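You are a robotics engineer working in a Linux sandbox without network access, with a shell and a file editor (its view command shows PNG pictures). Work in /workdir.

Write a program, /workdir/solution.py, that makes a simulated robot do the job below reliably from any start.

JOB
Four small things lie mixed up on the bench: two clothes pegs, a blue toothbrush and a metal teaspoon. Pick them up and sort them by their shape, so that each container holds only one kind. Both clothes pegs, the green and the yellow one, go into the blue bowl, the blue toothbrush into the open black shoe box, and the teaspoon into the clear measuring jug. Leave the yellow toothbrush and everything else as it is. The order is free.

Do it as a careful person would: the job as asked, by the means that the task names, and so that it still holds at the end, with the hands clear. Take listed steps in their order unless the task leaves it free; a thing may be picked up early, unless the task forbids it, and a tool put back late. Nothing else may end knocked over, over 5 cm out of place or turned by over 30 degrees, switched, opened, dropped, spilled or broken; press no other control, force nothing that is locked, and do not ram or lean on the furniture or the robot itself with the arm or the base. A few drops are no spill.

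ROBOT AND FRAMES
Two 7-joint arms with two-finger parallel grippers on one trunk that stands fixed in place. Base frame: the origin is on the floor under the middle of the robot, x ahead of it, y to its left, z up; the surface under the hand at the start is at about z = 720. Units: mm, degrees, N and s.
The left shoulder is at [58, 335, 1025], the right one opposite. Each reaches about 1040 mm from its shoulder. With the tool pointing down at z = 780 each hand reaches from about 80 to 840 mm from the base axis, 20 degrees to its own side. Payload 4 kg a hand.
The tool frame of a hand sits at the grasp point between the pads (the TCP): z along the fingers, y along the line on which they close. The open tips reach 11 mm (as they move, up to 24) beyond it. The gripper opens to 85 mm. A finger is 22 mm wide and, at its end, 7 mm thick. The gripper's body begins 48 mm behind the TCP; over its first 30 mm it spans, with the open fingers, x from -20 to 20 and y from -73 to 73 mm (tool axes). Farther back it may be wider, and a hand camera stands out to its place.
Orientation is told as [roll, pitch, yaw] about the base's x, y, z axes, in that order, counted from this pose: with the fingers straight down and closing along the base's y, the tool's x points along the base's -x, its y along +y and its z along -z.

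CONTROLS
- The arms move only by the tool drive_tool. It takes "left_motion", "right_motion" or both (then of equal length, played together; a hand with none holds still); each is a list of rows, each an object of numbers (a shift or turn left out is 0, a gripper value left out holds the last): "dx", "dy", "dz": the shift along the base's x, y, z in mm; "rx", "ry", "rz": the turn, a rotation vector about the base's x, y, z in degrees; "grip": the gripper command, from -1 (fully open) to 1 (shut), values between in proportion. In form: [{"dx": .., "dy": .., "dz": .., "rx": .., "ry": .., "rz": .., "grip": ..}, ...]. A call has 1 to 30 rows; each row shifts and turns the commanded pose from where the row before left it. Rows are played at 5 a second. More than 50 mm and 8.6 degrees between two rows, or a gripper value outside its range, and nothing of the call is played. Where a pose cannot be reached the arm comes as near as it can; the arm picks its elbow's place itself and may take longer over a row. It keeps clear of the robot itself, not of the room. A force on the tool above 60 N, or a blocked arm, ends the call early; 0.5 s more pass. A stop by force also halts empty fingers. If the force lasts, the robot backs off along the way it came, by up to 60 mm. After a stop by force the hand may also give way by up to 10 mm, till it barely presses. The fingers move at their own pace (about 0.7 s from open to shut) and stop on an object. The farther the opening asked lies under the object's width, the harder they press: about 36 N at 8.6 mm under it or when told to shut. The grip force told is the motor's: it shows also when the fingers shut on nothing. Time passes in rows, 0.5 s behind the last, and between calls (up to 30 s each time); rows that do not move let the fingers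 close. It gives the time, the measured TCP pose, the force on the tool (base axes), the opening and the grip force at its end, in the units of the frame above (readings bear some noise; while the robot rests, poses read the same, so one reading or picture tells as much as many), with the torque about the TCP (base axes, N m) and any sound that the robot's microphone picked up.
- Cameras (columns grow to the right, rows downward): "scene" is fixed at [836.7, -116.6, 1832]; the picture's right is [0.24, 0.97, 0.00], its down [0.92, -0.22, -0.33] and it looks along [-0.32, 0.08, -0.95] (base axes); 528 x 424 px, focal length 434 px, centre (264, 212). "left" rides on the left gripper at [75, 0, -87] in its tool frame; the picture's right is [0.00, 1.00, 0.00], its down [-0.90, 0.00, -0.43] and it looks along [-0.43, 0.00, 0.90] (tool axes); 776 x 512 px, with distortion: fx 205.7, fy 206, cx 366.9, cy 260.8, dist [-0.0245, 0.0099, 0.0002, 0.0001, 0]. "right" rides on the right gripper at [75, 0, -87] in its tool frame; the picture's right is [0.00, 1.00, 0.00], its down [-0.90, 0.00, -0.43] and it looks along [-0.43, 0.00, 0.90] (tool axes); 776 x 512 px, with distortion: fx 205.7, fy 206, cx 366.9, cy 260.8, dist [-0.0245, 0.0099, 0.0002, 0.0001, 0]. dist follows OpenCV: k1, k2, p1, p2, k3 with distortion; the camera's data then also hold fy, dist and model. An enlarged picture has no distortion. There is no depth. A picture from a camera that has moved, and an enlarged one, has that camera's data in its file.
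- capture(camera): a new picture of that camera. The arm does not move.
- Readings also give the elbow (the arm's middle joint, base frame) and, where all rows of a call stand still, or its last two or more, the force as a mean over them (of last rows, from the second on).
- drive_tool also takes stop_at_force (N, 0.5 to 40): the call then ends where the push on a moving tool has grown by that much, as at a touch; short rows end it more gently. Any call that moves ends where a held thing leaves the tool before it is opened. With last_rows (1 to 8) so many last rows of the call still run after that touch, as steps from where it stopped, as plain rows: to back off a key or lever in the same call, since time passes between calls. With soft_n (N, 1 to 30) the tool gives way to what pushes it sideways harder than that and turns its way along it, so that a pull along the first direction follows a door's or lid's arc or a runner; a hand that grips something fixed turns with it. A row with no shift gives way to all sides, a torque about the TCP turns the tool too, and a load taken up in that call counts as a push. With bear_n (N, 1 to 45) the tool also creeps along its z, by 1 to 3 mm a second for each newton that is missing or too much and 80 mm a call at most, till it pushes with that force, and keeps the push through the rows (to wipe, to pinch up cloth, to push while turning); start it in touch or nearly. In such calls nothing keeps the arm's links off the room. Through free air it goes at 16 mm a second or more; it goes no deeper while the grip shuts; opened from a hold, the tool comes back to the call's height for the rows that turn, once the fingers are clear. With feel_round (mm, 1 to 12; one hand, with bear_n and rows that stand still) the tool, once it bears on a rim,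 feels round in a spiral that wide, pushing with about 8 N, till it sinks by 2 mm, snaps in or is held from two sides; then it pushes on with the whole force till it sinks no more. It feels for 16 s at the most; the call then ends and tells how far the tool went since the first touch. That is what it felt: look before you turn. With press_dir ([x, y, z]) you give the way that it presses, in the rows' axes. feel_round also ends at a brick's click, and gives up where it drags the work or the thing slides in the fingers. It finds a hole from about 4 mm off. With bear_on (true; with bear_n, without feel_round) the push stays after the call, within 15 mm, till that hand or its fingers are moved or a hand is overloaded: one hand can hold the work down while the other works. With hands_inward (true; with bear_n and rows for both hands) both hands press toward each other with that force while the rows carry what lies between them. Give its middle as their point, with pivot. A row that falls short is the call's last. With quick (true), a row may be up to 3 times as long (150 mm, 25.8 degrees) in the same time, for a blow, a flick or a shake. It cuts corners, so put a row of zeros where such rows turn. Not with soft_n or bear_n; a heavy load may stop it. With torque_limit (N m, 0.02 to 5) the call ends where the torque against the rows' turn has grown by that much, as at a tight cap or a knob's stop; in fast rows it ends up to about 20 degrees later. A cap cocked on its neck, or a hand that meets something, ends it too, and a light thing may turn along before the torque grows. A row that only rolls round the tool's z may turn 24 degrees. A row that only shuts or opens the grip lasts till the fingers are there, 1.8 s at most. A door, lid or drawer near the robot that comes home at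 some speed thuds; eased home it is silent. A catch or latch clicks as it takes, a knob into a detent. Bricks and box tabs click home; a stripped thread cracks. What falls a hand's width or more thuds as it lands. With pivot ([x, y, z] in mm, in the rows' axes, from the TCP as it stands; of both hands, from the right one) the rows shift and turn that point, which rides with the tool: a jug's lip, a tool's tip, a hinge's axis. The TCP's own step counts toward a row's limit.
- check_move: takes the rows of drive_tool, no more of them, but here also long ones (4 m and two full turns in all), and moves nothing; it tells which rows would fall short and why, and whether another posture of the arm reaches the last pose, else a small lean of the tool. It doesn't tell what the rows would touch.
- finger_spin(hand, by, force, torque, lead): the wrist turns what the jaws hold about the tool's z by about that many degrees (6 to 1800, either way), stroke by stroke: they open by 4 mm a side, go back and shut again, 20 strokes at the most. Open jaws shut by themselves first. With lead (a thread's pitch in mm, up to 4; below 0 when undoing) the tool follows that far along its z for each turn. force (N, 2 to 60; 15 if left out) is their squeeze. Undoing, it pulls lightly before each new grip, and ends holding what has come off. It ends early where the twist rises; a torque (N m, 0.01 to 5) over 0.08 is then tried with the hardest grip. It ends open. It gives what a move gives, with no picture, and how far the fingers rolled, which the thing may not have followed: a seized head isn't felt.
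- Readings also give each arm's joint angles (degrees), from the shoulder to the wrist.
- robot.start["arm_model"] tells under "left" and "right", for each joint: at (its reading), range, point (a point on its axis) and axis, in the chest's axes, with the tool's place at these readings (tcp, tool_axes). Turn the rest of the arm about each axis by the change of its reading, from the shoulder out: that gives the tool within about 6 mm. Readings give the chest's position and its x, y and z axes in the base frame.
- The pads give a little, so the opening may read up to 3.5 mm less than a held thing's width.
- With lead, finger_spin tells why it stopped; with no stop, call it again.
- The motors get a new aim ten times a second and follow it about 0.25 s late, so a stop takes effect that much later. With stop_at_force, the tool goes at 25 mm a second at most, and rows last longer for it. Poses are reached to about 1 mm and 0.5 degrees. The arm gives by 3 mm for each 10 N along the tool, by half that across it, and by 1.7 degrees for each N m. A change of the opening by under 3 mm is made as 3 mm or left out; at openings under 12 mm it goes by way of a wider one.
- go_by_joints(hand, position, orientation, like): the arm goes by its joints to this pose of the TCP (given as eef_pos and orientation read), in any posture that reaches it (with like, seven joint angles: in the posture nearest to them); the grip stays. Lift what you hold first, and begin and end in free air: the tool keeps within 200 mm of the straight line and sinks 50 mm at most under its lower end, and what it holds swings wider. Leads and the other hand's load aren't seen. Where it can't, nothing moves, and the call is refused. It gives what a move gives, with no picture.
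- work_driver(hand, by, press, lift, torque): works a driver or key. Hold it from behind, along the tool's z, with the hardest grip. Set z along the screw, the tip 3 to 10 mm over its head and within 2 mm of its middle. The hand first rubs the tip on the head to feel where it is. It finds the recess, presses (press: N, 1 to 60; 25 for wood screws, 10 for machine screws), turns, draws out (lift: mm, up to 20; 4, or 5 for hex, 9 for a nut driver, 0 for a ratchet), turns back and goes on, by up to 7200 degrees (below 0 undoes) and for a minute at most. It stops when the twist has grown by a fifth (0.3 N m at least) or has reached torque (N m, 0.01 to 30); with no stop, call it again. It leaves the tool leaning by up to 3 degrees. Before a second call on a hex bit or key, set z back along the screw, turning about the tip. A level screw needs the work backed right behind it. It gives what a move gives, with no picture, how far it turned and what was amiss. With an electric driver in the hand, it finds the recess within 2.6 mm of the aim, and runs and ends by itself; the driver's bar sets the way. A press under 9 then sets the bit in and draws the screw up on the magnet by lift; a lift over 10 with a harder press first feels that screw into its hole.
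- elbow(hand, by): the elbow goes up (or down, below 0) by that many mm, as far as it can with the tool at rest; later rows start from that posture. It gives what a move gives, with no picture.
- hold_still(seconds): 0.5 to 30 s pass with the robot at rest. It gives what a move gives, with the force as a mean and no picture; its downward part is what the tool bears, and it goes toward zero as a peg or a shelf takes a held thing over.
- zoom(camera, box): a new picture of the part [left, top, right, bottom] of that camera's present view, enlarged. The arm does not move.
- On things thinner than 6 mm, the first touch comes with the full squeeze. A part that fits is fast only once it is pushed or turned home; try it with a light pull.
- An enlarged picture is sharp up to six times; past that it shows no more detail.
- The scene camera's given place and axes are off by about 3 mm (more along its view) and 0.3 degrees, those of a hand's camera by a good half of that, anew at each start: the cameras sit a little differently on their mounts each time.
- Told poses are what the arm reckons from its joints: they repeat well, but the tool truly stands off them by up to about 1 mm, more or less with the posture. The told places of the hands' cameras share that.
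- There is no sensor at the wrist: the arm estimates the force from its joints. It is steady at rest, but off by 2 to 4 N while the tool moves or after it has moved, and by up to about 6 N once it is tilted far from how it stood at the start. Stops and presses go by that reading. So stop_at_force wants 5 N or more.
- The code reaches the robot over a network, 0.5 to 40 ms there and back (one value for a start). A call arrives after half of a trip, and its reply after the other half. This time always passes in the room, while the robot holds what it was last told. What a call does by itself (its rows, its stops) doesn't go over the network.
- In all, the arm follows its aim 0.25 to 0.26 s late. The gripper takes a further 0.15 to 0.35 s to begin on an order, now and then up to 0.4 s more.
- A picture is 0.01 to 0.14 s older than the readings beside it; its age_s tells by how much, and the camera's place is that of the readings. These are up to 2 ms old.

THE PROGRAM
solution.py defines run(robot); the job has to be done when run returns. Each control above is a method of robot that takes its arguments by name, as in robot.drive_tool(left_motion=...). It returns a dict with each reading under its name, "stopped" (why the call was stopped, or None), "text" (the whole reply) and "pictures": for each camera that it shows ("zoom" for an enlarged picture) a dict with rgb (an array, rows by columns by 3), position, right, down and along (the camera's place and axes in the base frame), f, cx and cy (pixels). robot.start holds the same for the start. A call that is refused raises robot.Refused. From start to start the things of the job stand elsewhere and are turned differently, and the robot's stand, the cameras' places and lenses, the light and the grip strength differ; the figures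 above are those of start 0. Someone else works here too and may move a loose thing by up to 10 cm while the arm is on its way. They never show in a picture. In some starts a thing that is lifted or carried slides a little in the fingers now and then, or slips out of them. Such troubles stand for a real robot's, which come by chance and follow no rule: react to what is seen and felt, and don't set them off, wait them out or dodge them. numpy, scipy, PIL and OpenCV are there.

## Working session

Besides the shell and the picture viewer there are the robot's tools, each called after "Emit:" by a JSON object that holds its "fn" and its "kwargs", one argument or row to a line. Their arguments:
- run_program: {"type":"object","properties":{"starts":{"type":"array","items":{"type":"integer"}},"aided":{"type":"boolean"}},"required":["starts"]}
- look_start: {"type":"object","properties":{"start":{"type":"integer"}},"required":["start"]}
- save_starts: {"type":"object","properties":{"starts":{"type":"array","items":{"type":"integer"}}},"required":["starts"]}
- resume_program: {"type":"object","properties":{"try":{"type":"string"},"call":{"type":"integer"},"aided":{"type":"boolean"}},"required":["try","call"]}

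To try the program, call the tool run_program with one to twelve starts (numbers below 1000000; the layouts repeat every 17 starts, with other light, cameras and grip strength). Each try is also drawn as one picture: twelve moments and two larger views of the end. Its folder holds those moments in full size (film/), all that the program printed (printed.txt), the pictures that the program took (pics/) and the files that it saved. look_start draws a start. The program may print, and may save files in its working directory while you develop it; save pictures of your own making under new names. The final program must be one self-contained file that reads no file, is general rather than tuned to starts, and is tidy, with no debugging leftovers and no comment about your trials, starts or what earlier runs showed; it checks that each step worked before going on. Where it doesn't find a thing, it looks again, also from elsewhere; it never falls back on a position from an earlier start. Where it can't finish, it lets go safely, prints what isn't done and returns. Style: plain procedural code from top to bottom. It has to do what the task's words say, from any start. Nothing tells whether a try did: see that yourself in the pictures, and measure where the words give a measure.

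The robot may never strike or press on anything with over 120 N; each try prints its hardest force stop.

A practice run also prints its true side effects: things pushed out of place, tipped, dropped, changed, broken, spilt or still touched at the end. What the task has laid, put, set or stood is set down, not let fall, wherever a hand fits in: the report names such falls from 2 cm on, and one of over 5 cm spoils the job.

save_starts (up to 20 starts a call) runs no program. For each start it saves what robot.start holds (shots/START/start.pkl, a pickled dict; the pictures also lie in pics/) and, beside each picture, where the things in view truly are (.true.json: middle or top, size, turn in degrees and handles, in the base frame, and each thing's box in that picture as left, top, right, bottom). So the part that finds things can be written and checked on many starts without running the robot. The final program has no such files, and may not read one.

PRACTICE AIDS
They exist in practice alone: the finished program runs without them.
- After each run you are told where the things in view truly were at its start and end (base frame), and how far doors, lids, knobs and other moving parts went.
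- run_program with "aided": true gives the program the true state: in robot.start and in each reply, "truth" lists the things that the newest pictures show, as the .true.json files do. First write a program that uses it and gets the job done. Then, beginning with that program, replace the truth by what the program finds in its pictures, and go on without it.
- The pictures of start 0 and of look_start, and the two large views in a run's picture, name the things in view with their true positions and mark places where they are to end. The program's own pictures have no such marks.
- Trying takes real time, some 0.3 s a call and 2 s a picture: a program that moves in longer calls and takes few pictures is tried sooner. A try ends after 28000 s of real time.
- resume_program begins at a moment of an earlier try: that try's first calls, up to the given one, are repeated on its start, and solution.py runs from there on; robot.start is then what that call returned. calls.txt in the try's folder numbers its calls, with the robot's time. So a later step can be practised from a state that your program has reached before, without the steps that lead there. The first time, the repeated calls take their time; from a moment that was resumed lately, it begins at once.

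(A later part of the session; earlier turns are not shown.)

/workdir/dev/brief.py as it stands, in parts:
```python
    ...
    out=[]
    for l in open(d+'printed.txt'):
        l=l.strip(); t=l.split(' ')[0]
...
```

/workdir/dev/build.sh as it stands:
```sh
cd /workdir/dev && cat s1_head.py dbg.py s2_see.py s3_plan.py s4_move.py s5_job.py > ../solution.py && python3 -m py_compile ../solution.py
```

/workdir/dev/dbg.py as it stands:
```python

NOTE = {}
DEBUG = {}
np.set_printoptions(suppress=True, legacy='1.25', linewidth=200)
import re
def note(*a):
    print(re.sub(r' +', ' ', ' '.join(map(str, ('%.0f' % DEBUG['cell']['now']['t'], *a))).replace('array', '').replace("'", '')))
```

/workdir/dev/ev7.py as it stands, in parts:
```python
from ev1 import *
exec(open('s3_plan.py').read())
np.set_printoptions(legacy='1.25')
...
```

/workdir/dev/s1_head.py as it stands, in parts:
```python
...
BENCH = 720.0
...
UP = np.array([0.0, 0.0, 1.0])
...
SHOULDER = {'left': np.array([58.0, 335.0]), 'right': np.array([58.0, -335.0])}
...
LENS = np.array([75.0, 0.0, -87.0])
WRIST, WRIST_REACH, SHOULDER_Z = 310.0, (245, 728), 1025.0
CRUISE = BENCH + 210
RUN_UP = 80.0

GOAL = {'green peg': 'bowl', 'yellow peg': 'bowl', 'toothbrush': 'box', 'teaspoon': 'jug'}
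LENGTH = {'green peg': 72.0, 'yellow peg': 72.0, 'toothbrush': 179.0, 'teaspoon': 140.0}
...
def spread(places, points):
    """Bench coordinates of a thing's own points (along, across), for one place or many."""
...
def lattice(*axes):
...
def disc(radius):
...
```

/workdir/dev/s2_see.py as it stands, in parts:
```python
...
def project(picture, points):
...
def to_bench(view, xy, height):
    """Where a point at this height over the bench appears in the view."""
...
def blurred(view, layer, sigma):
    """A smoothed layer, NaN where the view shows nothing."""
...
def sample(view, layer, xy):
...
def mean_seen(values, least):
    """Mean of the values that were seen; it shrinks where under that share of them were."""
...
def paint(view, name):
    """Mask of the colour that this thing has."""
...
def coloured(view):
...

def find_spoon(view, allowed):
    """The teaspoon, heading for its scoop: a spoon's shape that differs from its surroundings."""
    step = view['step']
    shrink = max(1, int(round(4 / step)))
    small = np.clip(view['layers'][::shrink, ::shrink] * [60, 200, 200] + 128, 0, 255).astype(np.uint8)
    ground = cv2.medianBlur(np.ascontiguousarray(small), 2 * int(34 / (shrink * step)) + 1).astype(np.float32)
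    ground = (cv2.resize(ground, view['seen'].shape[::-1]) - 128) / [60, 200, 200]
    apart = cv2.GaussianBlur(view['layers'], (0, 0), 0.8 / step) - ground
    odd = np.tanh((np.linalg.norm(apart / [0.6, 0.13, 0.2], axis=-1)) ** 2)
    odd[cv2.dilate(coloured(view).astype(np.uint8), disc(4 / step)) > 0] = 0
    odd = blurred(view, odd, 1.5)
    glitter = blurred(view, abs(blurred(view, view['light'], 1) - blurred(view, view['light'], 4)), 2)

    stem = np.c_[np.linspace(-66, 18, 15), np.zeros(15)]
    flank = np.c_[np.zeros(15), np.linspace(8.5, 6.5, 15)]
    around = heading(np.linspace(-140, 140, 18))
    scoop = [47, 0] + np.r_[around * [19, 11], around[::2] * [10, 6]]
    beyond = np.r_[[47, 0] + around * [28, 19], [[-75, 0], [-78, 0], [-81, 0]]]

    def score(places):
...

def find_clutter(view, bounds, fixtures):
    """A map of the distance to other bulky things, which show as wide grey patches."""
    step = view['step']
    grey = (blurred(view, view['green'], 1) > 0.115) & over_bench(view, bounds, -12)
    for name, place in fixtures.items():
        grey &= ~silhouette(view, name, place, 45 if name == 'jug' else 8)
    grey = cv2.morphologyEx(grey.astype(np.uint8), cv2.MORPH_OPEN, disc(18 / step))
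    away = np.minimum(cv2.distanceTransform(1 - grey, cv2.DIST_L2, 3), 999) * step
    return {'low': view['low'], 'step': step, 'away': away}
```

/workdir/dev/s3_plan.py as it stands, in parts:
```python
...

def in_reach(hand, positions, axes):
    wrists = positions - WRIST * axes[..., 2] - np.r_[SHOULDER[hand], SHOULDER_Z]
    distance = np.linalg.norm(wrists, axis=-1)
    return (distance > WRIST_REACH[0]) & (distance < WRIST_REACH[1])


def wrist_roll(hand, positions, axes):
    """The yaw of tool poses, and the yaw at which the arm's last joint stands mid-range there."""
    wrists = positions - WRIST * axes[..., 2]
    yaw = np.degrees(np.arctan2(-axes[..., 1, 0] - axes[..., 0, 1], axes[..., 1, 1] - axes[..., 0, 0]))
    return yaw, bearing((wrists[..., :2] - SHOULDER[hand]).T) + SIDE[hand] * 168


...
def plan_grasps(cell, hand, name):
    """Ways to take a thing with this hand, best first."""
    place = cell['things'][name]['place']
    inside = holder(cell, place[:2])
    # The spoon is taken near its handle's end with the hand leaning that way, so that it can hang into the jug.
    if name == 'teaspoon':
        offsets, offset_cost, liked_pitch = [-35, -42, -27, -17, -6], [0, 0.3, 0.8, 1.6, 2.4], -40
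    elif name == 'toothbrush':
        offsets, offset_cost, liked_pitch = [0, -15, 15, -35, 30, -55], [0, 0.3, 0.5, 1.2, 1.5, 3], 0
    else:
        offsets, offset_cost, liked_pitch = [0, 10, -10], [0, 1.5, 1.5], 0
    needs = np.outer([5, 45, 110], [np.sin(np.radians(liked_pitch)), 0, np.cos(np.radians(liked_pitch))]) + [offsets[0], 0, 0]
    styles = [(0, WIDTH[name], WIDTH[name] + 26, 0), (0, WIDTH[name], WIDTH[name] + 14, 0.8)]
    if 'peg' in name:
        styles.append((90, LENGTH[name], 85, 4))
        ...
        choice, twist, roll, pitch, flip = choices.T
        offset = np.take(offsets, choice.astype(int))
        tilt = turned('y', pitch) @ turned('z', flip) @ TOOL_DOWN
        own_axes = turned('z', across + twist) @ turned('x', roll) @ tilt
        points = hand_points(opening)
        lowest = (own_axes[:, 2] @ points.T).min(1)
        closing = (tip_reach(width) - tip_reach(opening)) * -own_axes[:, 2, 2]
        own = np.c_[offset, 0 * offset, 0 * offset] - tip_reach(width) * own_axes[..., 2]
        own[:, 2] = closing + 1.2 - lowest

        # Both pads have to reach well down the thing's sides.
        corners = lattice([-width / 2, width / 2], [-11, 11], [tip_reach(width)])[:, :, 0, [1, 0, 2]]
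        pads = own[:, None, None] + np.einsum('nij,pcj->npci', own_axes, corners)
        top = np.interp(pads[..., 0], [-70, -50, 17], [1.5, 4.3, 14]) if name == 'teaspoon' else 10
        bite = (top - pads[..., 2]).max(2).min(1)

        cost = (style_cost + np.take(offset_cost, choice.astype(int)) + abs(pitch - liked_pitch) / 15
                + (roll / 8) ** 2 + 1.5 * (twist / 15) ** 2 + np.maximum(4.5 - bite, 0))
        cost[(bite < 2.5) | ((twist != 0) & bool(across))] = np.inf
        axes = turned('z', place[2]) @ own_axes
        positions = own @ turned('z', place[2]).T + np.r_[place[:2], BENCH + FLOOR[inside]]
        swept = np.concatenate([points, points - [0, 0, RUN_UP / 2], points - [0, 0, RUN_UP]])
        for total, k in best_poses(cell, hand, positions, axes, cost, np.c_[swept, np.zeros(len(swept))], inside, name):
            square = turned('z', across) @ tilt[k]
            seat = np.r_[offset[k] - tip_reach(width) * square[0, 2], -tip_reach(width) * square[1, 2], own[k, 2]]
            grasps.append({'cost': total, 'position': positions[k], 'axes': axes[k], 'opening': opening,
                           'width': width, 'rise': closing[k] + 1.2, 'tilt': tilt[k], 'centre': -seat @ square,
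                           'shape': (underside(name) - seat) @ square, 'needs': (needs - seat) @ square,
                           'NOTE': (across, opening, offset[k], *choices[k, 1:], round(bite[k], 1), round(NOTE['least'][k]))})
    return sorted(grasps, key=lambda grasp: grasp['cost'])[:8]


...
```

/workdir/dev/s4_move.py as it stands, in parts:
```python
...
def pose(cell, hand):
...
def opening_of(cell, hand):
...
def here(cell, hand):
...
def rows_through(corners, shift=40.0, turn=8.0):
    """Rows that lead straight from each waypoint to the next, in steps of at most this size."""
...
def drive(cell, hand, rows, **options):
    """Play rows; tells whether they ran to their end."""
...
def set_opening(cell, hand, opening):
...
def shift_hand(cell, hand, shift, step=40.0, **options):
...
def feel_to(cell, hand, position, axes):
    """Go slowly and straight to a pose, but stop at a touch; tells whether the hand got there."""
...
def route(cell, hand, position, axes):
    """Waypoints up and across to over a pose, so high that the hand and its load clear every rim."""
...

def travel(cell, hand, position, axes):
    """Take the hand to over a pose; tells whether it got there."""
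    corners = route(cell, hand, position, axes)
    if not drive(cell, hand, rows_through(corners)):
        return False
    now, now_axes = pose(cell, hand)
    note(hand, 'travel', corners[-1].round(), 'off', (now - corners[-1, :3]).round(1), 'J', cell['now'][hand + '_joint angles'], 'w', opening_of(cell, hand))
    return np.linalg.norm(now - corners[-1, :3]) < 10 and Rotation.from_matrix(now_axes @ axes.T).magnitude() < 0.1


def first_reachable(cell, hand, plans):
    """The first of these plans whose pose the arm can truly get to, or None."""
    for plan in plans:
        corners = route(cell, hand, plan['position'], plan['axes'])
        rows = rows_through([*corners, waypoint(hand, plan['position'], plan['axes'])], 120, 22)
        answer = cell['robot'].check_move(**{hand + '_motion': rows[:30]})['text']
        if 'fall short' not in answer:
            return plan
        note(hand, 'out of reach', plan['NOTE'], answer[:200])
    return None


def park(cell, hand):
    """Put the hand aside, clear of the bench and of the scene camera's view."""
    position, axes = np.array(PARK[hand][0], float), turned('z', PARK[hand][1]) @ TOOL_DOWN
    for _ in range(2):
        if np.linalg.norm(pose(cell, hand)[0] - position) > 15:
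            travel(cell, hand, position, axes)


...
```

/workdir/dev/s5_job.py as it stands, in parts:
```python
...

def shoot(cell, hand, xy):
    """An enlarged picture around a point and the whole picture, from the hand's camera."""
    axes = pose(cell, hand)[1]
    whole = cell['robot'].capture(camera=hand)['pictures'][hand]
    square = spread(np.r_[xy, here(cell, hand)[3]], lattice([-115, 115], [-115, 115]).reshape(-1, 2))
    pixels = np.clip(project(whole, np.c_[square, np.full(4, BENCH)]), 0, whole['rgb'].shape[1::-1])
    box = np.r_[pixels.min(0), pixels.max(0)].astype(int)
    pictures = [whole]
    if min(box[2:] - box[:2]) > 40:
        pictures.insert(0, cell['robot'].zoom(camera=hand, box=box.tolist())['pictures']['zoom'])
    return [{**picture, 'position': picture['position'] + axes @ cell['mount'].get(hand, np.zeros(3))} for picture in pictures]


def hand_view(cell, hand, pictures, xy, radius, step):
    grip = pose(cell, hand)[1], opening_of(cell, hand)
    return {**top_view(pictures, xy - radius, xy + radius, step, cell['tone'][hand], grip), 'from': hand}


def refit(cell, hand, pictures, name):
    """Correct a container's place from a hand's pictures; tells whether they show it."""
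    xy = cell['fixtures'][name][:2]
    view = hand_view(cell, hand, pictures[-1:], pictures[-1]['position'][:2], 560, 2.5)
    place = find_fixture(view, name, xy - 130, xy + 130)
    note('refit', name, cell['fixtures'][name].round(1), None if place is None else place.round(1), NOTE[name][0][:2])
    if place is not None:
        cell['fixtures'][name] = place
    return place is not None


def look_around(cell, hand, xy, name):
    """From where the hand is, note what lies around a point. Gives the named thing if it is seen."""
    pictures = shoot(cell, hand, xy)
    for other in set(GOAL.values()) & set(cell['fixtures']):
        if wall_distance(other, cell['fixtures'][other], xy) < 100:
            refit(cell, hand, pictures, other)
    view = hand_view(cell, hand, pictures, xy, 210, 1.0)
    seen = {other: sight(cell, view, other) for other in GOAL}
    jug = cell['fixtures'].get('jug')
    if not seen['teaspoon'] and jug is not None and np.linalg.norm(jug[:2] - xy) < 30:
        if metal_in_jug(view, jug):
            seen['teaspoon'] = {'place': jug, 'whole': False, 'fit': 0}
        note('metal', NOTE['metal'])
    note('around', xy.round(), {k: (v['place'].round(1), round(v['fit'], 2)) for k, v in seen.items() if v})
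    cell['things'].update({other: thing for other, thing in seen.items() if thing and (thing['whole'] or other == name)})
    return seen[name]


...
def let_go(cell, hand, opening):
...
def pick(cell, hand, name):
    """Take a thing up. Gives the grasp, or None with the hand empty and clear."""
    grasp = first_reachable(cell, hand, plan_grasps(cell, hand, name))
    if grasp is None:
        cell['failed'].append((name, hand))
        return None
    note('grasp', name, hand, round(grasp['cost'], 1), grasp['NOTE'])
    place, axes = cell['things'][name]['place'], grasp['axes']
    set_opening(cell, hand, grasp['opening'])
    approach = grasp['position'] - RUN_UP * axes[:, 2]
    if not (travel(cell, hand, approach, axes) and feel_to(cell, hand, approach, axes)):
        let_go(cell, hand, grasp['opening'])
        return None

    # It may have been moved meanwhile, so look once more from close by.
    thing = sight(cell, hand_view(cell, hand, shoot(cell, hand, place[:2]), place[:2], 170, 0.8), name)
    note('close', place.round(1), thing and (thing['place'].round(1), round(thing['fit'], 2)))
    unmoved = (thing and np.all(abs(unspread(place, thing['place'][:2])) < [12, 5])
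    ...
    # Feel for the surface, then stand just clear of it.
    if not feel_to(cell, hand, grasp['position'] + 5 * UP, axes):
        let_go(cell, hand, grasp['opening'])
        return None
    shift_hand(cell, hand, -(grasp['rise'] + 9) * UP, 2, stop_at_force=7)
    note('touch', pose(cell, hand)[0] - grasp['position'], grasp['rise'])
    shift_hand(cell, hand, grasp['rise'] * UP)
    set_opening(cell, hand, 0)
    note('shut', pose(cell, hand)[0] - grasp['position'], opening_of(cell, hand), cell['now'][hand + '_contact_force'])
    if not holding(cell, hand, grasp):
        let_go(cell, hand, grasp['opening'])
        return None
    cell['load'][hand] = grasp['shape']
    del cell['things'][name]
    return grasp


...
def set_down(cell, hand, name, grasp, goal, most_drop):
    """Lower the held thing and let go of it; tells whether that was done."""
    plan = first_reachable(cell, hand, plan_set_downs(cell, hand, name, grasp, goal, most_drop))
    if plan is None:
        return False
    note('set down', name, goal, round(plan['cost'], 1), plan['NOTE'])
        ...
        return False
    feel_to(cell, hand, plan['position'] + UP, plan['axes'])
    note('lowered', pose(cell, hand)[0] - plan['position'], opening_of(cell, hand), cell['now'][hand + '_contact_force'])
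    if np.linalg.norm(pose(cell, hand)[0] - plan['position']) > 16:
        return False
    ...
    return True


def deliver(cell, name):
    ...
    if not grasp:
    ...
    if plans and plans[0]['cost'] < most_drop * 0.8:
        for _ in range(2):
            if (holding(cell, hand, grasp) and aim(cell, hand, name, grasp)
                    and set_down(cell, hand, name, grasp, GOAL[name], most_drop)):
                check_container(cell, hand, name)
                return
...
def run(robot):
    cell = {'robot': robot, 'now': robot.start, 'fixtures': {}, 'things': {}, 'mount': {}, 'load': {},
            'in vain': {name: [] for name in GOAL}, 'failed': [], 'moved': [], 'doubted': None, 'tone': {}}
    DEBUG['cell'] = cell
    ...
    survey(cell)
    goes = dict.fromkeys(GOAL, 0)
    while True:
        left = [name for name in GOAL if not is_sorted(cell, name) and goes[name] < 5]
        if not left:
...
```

```bash
cd /workdir/dev && grep -v -E 'travel|hands|stopped' ../runs/009_start39/printed.txt | awk '$1>100 && $1<135' | cut -c1-260; python3 - <<'E'
s=open('dbg.py').read()
s=s.replace("    print(re.sub","    open('log.txt', 'a').write(re.sub").replace("""replace("'", '')))""","""replace("'", '')) + '\\n')""")
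open('dbg.py','w').write(s)
s=open('brief.py').read()
s=s.replace("open(d+'printed.txt')","open(d+'log.txt').readlines()+open(d+'printed.txt').readlines()")
open('brief.py','w').write(s)

s=open('s1_head.py').read()
s=s.replace("WRIST, WRIST_REACH, SHOULDER_Z = 310.0, (245, 728), 1025.0\n","SHOULDER_Z, UPPER_ARM, FOREARM, WRIST = 1025.0, 420.0, 314.0, 310.0\n").replace("RUN_UP = 80.0\n","")
open('s1_head.py','w').write(s)

s=open('s2_see.py').read()
a=s.index("def find_spoon"); b=s.index("    glitter = ")
s=s[:a]+'''def oddness(view):
    """From 0 to 1, how far each spot differs from its surroundings, painted things aside."""
    step = view['step']
    shrink = max(1, int(round(4 / step)))
    small = np.clip(view['layers'][::shrink, ::shrink] * [60, 200, 200] + 128, 0, 255).astype(np.uint8)
    ground = cv2.medianBlur(np.ascontiguousarray(small), 2 * int(34 / (shrink * step)) + 1).astype(np.float32)
    ground = (cv2.resize(ground, view['seen'].shape[::-1]) - 128) / [60, 200, 200]
    apart = cv2.GaussianBlur(view['layers'], (0, 0), 0.8 / step) - ground
    odd = np.tanh((np.linalg.norm(apart / [0.6, 0.13, 0.2], axis=-1)) ** 2)
    odd[cv2.dilate(coloured(view).astype(np.uint8), disc(4 / step)) > 0] = 0
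    return odd


def find_spoon(view, allowed):
    """The teaspoon, heading for its scoop: a spoon's shape that differs from its surroundings."""
    step = view['step']
    odd = blurred(view, oddness(view), 1.5)
'''+s[b:]
s=s.replace('''def find_clutter(''','''def still_there(view, name, place):
    """Whether what the view shows of a thing's middle line is covered by it, and the line beyond its ends is not."""
    marks = oddness(view) > 0.7 if name == 'teaspoon' else paint(view, name)
    marks = np.where(view['seen'], cv2.dilate(marks.astype(np.uint8), disc(5 / view['step'])), np.nan)
    half = LENGTH[name] / 2
    shares = []
    for along in (np.arange(8 - half, half - (24 if name == 'toothbrush' else 8), 2),
                  np.outer([-1, 1], half + np.arange(16, 30, 2)).ravel()):
        values = sample(view, marks, to_bench(view, spread(place, np.c_[along, 0 * along]), 8))
        shares.append(mean_seen(values, 0.05))
    NOTE['still'] = np.round(shares, 2)
    return shares[0] > 0.7 and shares[1] < 0.45


def find_clutter(''')
open('s2_see.py','w').write(s)

s=open('s3_plan.py').read()
a=s.index("def in_reach"); b=s.index("def wrist_roll")
s=s[:a]+'''def in_reach(hand, positions, axes):
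    """Whether the arm gets to these poses without being folded, stretched or bent at the wrist to its limit."""
    wrists = positions - WRIST * axes[..., 2] - np.r_[SHOULDER[hand], SHOULDER_Z]
    span = np.linalg.norm(wrists, axis=-1)
    forearm = np.arccos(np.clip((span ** 2 + FOREARM ** 2 - UPPER_ARM ** 2) / (2 * span * FOREARM), -1, 1))
    bend = np.arccos(np.clip((wrists * axes[..., 2]).sum(-1) / span, -1, 1)) - forearm
    return (span > 250) & (span < 724) & (np.degrees(bend) < 102)


'''+s[b:]
s=s.replace("[-35, -42, -27, -17, -6], [0, 0.3, 0.8, 1.6, 2.4], -40","[-26, -34, -17, -6], [0, 0, 1, 2.4], -40")
s=s.replace("own[:, 2] = closing + 1.2 - lowest","own[:, 2] = closing + 0.3 - lowest").replace("'rise': closing[k] + 1.2,","'closing': closing[k],")
s=s.replace("np.maximum(4.5 - bite, 0))","np.maximum(6 - bite, 0) + camera_low)").replace("cost[(bite < 2.5)","cost[(bite < 4)")
s=s.replace("        cost = (style_cost +","        camera_low = own[:, 2] + own_axes[:, 2] @ LENS < 75\n        cost = (style_cost +").replace("+ camera_low)","+ 1.5 * camera_low)")
s=s.replace("""        swept = np.concatenate([points, points - [0, 0, RUN_UP / 2], points - [0, 0, RUN_UP]])
""","").replace("np.c_[swept, np.zeros(len(swept))]","np.c_[points, np.zeros(len(points))]")
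open('s3_plan.py','w').write(s)

s=open('s4_move.py').read()
a=s.index("def travel"); b=s.index("def first_reachable")
s=s[:a]+'''def travel(cell, hand, position, axes):
    """Take the hand to over a pose; tells whether it got there."""
    for _ in range(2):
        corners = route(cell, hand, position, axes)
        if not drive(cell, hand, rows_through(corners)):
            return False
        now, now_axes = pose(cell, hand)
        note(hand, 'travel', corners[-1].round(), 'off', (now - corners[-1, :3]).round(1), 'J', cell['now'][hand + '_joint angles'], 'w', opening_of(cell, hand))
        if np.linalg.norm(now - corners[-1, :3]) < 5 and Rotation.from_matrix(now_axes @ axes.T).magnitude() < 0.04:
            return True
        note('EVENT short', cell['now']['text'][:300].replace('\\n', ' / '))
    return False


'''+s[b:]
s=s.replace("""    for _ in range(2):
        if np.linalg.norm(pose(cell, hand)[0] - position) > 15:
            travel(cell, hand, position, axes)
""","""    if np.linalg.norm(pose(cell, hand)[0] - position) > 15:
        travel(cell, hand, position, axes)
""")
open('s4_move.py','w').write(s)

s=open('s5_job.py').read()
a=s.index("    approach = grasp['position']"); b=s.index("    note('shut'")
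s=s[:a]+'''    if not (travel(cell, hand, grasp['position'], axes) and feel_to(cell, hand, grasp['position'] + 5 * UP, axes)):
        let_go(cell, hand, grasp['opening'])
        return None

    # It may have been moved meanwhile. Where a doubt has once proved idle, the hand goes on.
    picture = take_picture(cell, hand)
    doubted = cell['doubted'].pop(name, None)
    there = still_there(hand_view(cell, hand, [picture], place[:2], 130, 0.8), name, place)
    note('still', NOTE['still'], there)
    if not there and (doubted is None or np.linalg.norm(doubted[:2] - place[:2]) > 8):
        note('EVENT doubt', NOTE['still'])
        cell['doubted'][name] = place
        let_go(cell, hand, grasp['opening'])
        return None

    # Feel for the surface, and allow for the tips growing longer as they shut.
    shift_hand(cell, hand, -(grasp['closing'] + 13) * UP, 2, stop_at_force=7)
    note('touch', (pose(cell, hand)[0] - grasp['position']).round(1), grasp['closing'].round(1))
    if grasp['closing'] > 1.5:
        shift_hand(cell, hand, grasp['closing'] * UP)
    set_opening(cell, hand, max(grasp['width'] - 20, 0))
'''+s[b:]
s=s.replace("note('shut', pose(cell, hand)[0] - grasp['position'],","note('shut', (pose(cell, hand)[0] - grasp['position']).round(1),").replace("note('lowered', pose(cell, hand)[0] - plan['position'],","note('lowered', (pose(cell, hand)[0] - plan['position']).round(1),")
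a=s.index("def shoot("); b=s.index("def hand_view")
s=s[:a]+'''def take_picture(cell, hand, box=None):
    """A picture from a hand's camera, or an enlarged part of it, with the camera's place corrected."""
    robot = cell['robot']
    picture = robot.zoom(camera=hand, box=box)['pictures']['zoom'] if box else robot.capture(camera=hand)['pictures'][hand]
    return {**picture, 'position': picture['position'] + pose(cell, hand)[1] @ cell['mount'].get(hand, np.zeros(3))}


def shoot(cell, hand, xy):
    """An enlarged picture around a point, then the whole picture."""
    whole = take_picture(cell, hand)
    square = spread(np.r_[xy, here(cell, hand)[3]], lattice([-115, 115], [-115, 115]).reshape(-1, 2))
    pixels = np.clip(project(whole, np.c_[square, np.full(4, BENCH)]), 0, whole['rgb'].shape[1::-1])
    box = np.r_[pixels.min(0), pixels.max(0)].astype(int)
    return [take_picture(cell, hand, box.tolist()), whole] if min(box[2:] - box[:2]) > 40 else [whole]


'''+s[b:]
s=s.replace("""        pictures = shoot(cell, hand, xy)
        if not refit(cell, hand, pictures, goal):""","""        if not refit(cell, hand, take_picture(cell, hand), goal):""")
s=s.replace("def refit(cell, hand, pictures, name):","def refit(cell, hand, picture, name):").replace("pictures[-1:], pictures[-1]['position'][:2], 560","[picture], picture['position'][:2], 560").replace("refit(cell, hand, pictures, other)","refit(cell, hand, pictures[-1], other)").replace("from a hand's pictures; tells whether they show it","from a hand's picture; tells whether that shows it")
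s=s.replace("'doubted': None","'doubted': {}").replace("goes[name] < 5","goes[name] < 8")
open('s5_job.py','w').write(s)
E
sh build.sh; python3 ev7.py | grep -E 'teasp|NO|None|reloc|^1 '
# experiment: spoon only, upright grasp, large drop
sed -e "s/\[0, 0, 1, 2.4\], -40/[0, 0, 1, 2.4], 0/; s/most_drop = 15 if .*/most_drop = 80/; s/    goes = dict.fromkeys(GOAL, 0)/    goes = dict.fromkeys(GOAL, 8); goes['teaspoon'] = 5/" -i ../solution.py
```

```text
105 refit bowl [609.1 352.3 0. ] [610.3 351. 0. ] [0.83 0.38]
105 set down yellow peg bowl 6.3 (0.0, 0.0, 285.0, 22.0, 10.0, 13)
122 lowered [ 0.614862 -0.52533873 0.64878484] 13.6 [-0.3, -2.2, 1.4]
126 refit bowl [610.3 351. 0. ] [609.5 350.2 0. ] [0.89 0.31]
126 around [610. 351.] {green peg: (([ 611.2, 355.1, -116.8]), 0.98)}
134 survey {bowl: ([610., 350., 0.]), box: ([671., 8., 0.]), jug: ([ 405., -384., 0.]), rack: ([ 687., -338., 90.])} {toothbrush: (([433., 118., -56.]), 0.84), teaspoon: (([ 465., -186., 16.]), 0.76), green peg: (([ 611., 355., -117.]), 0.98), yellow peg: (([6
0 teaspo  0.0 0 35 -26 0 0 -40 180 6.3 27 | put 6.3 -22 0 30 64 0 6 | 0.2 1.0s
1 green   6.7 0 31 -10 -15 0 -32 180 9.7 14 | put 1.8 0 0 15 22 0 18 | 1.1 0.5s
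1 yellow  6.6 90 85 0 0 0 -22 180 9.7 13 | put 13.0 10 0 30 12 10 4 | 0.7 6.1s
     relocate 0.6 400 0 15 0 0 38 then 1.0 0 31 0 0 0 0 180 9.7 16
1 teaspo  1.2 0 35 -26 0 0 -22 0 6 53 | put None [] | 0.3 0.8s
     relocate 0.5 450 -125 300 0 0 32 then 0.3 0 35 -26 0 0 -40 180 6.3 45
2 teaspo  1.7 0 35 -26 0 0 -40 180 6.3 14 | put 7.4 -22 0 75 64 0 6 | 0.2 0.8s
3 teaspo  1.2 0 35 -26 0 0 -22 180 6 114 | put None [] | 0.2 0.8s
     relocate 0.5 450 50 60 0 0 32 then 0.0 0 35 -26 0 0 -40 180 6.3 45
4 teaspo  13.4 0 35 -17 -15 8 40 0 6.1 7 | put None [] | 0.4 0.5s
     relocate 0.7 375 -75 255 0 0 25 then 1.2 0 35 -26 0 0 -22 0 6 56
     relocate 0.5 400 -25 135 0 0 68 then 0.0 0 43 0 0 0 0 0 9.7 57
5 teaspo  1.7 0 35 -26 0 0 -22 180 6 15 | put None [] | 0.2 0.8s
     relocate 0.5 450 50 60 0 0 31 then 0.0 0 35 -26 0 0 -40 180 6.3 45
6 teaspo  1.2 0 35 -26 0 0 -22 0 6 30 | put None [] | 0.2 0.8s
     relocate 0.8 450 -50 300 0 0 22 then 0.4 0 35 -26 0 0 -40 180 6.3 44
7 teaspo  0.0 0 35 -26 0 0 -40 180 6.3 132 | put 6.3 -22 0 90 64 0 6 | 0.3 1.0s
8 teaspo  2.7 0 35 -26 0 0 0 180 9.1 20 | put None [] | 0.2 0.7s
     relocate 0.5 425 -125 285 0 0 29 then 0.7 0 35 -26 0 0 -40 180 6.3 45
9 teaspo  3.9 0 35 -26 0 0 12 0 9 15 | put None [] | 0.2 0.6s
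     relocate 0.0 475 -125 285 0 0 24 then 0.6 0 35 -26 0 0 -40 180 6.3 45
10 teaspo  0.0 0 35 -26 0 0 -40 180 6.3 130 | put 6.7 -22 0 90 64 0 6 | 0.3 1.0s
11 teaspo  0.5 0 35 -26 0 0 -32 180 6.1 37 | put 9.8 -16 0 75 58 10 5 | 0.2 0.9s
12 teaspo  0.0 0 35 -26 0 0 -40 180 6.3 29 | put 7.5 -22 0 90 64 0 6 | 0.3 0.9s
13 teaspo  1.2 0 35 -26 0 0 -22 0 6 34 | put None [] | 0.2 0.9s
     relocate 0.5 450 -125 300 0 0 32 then 0.3 0 35 -26 0 0 -40 180 6.3 45
14 teaspo  0.0 0 35 -26 0 0 -40 180 6.3 32 | put 8.0 -22 0 75 64 0 6 | 0.2 0.9s
15 teaspo  0.0 0 35 -26 0 0 -40 180 6.3 124 | put 7.5 -22 0 90 64 0 6 | 0.2 0.9s
16 teaspo  0.0 0 35 -26 0 0 -40 180 6.3 87 | put 6.3 -22 0 45 64 0 6 | 0.2 1.0s
```

Emit:
{"fn": "run_program", "kwargs": {
  "starts": [41,44],
  "aided": true
}}

```text
start 41: the program ran to its end; ended at 133 s after 61 calls; force stops 0; side effects: none; picture: runs/010_start41/film.png
truly, at the start (base frame, mm): clothes peg middle [426.0, 235.0, 725.0], turned -119.0 degrees; rinsing bowl middle [562.0, 402.0, 762.0], turned -33.0 degrees; clothes peg middle [501.0, 157.0, 725.0], turned -73.0 degrees; spare toothbrush middle [407.0, -137.0, 728.0], turned 57.0 degrees; shoe box middle [720.0, -40.0, 778.0], turned 0.0 degrees; teaspoon middle [447.0, 81.0, 727.0], turned 8.0 degrees; measuring jug middle [464.0, -394.0, 792.0], turned 127.0 degrees; peg arm middle [417.0, 232.0, 725.0], turned to -0.0 degrees (shut 0.0, open 13.0); peg arm middle [497.0, 148.0, 725.0], turned to -0.0 degrees (shut 0.0, open 13.0)
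truly, at the end (base frame, mm): clothes peg middle [426.0, 235.0, 725.0], turned -119.0 degrees; rinsing bowl middle [562.0, 402.0, 762.0], turned -33.0 degrees; clothes peg middle [501.0, 157.0, 725.0], turned -73.0 degrees; spare toothbrush middle [407.0, -137.0, 728.0], turned 57.0 degrees; shoe box middle [720.0, -40.0, 778.0], turned 0.0 degrees; teaspoon middle [476.0, -2.0, 727.0], turned 45.0 degrees; measuring jug middle [464.0, -394.0, 792.0], turned 127.0 degrees
truly, parts that move: peg arm turns from 0 (shut) to 13 (open) degrees: -0 at the start, -0 to -0 on the way, -0 at the end; peg arm turns from 0 (shut) to 13 (open) degrees: -0 at the start, -0 to -0 on the way, -0 at the end; peg arm turns from 0 (shut) to 13 (open) degrees: -0 at the start, -0 to -0 on the way, -0 at the end
Not done: the green peg is not in the bowl.
Not done: the yellow peg is not in the bowl.
Not done: the toothbrush is not in the box.
Not done: the teaspoon is not in the jug.

start 44: the program ran to its end; ended at 130 s after 61 calls; force stops 0; side effects: none; picture: runs/010_start44/film.png
truly, at the start (base frame, mm): clothes peg middle [565.0, 146.0, 725.0], turned 34.0 degrees; rinsing bowl middle [487.0, 313.0, 762.0], turned 104.0 degrees; clothes peg middle [283.0, 129.0, 725.0], turned -66.0 degrees; spare toothbrush middle [286.0, -177.0, 728.0], turned -99.0 degrees; shoe box middle [620.0, -40.0, 778.0], turned 0.0 degrees; teaspoon middle [345.0, -3.0, 727.0], turned 16.0 degrees; measuring jug middle [402.0, -453.0, 792.0], turned -76.0 degrees; wire drying stand middle [638.0, -385.0, 784.0], turned -90.0 degrees
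truly, at the end (base frame, mm): clothes peg middle [565.0, 146.0, 725.0], turned 34.0 degrees; rinsing bowl middle [487.0, 313.0, 762.0], turned 104.0 degrees; clothes peg middle [283.0, 129.0, 725.0], turned -66.0 degrees; spare toothbrush middle [286.0, -177.0, 728.0], turned -99.0 degrees; shoe box middle [620.0, -40.0, 778.0], turned 0.0 degrees; teaspoon middle [373.0, 1.0, 727.0], turned 75.0 degrees; measuring jug middle [402.0, -453.0, 792.0], turned -76.0 degrees; desk fan vanes middle [660.0, -643.0, 985.0], turned to 0.0 degrees (shut 0.0, open 180.0)
truly, parts that move: desk fan vanes turns from 0 (shut) to 180 (open) degrees: 0 at the start, 0 to 0 on the way, 0 at the end; peg arm turns from 0 (shut) to 13 (open) degrees: -0 at the start, -0 to -0 on the way, -0 at the end; peg arm turns from 0 (shut) to 13 (open) degrees: -0 at the start, -0 to -0 on the way, -0 at the end
Not done: the green peg is not in the bowl.
Not done: the yellow peg is not in the bowl.
Not done: the toothbrush is not in the box.
Not done: the teaspoon is not in the jug.
```

```bash
cd /workdir; python3 dev/brief.py 010 | cut -c1-200; grep -hE 'set down|still|touch|shut|lowered' runs/010*/log.txt
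```

```text
start41 L7 S 24:teaR(0.0) w8.2 >None(0.1) 62:teaR(0.0) w8.2 >None(0.1) 96:teaR(0.0) w8.2 >None(0.1) S {Not done: the green peg is not in the bowl.} {Not done: the yellow peg is not in the bowl.} {Not 
start44 L10 S 22:teaR(0.0) w8.1 >None(0.8) 60:teaR(0.0) w8.1 >None(0.8) 95:teaR(0.0) w8.5 >None(0.8) S {Not done: the green peg is not in the bowl.} {Not done: the yellow peg is not in the bowl.} {Not
39 still [1. 0.] True
41 touch [-0.2 0.5 -1.7] 1.2
42 shut [ 0.2 0.6 -0.5] 8.2 [-0.2, -1.6, 2.9]
42 set down teaspoon None 0.1 (477.5, 0.0, 45.0, 0.0, 0.0, 28)
57 lowered [-0.3 -0.4 1. ] 8.2 [-0.3, 0.6, 0.2]
73 still [1. 0.] True
76 touch [-0.7 0.5 -1.7] 1.2
77 shut [-0.5 0.5 -0.4] 8.2 [-0.1, -0.4, 2.8]
77 set down teaspoon None 0.1 (477.5, 0.0, 45.0, 0.0, 0.0, 28)
91 lowered [0.2 1.5 1.2] 8.2 [-1.3, -0.8, 0.1]
108 still [1. 0.] True
110 touch [ 0.2 0.5 -1.6] 1.2
111 shut [-0.1 0.7 -0.5] 8.2 [-0.2, -1.5, 3.1]
111 set down teaspoon None 0.1 (477.5, 0.0, 45.0, 0.0, 0.0, 28)
125 lowered [ 0.6 -0.6 0.9] 8.2 [-0.5, -1.1, 1.6]
36 still [1. 0.] True
38 touch [-0.3 0.3 -2.3] 1.2
39 shut [-0.3 1.2 -1.2] 8.1 [-0.8, 3.3, 2.2]
39 set down teaspoon None 0.8 (372.5, 0.0, 75.0, 0.0, 0.0, 30)
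54 lowered [-0.7 -1.4 1. ] 8.1 [0.3, 1.9, 0.1]
71 still [1. 0.] True
73 touch [ 0.6 0.2 -2. ] 1.2
75 shut [ 1.1 0.2 -1.1] 8.1 [-0.6, 0.4, 2.8]
75 set down teaspoon None 0.8 (372.5, 0.0, 75.0, 0.0, 0.0, 28)
90 lowered [ 1. -0.1 0. ] 8.1 [0.7, 1.6, -0.6]
106 still [1. 0.] True
108 touch [ 0.8 -0.2 -2.3] 1.2
110 shut [ 0.8 -0.1 -1.2] 8.5 [0.2, 2.9, 2.4]
110 set down teaspoon None 0.8 (372.5, 0.0, 75.0, 0.0, 0.0, 29)
124 lowered [-0.5 -0.5 1.6] 8.5 [0.3, 2.7, 0.1]
```

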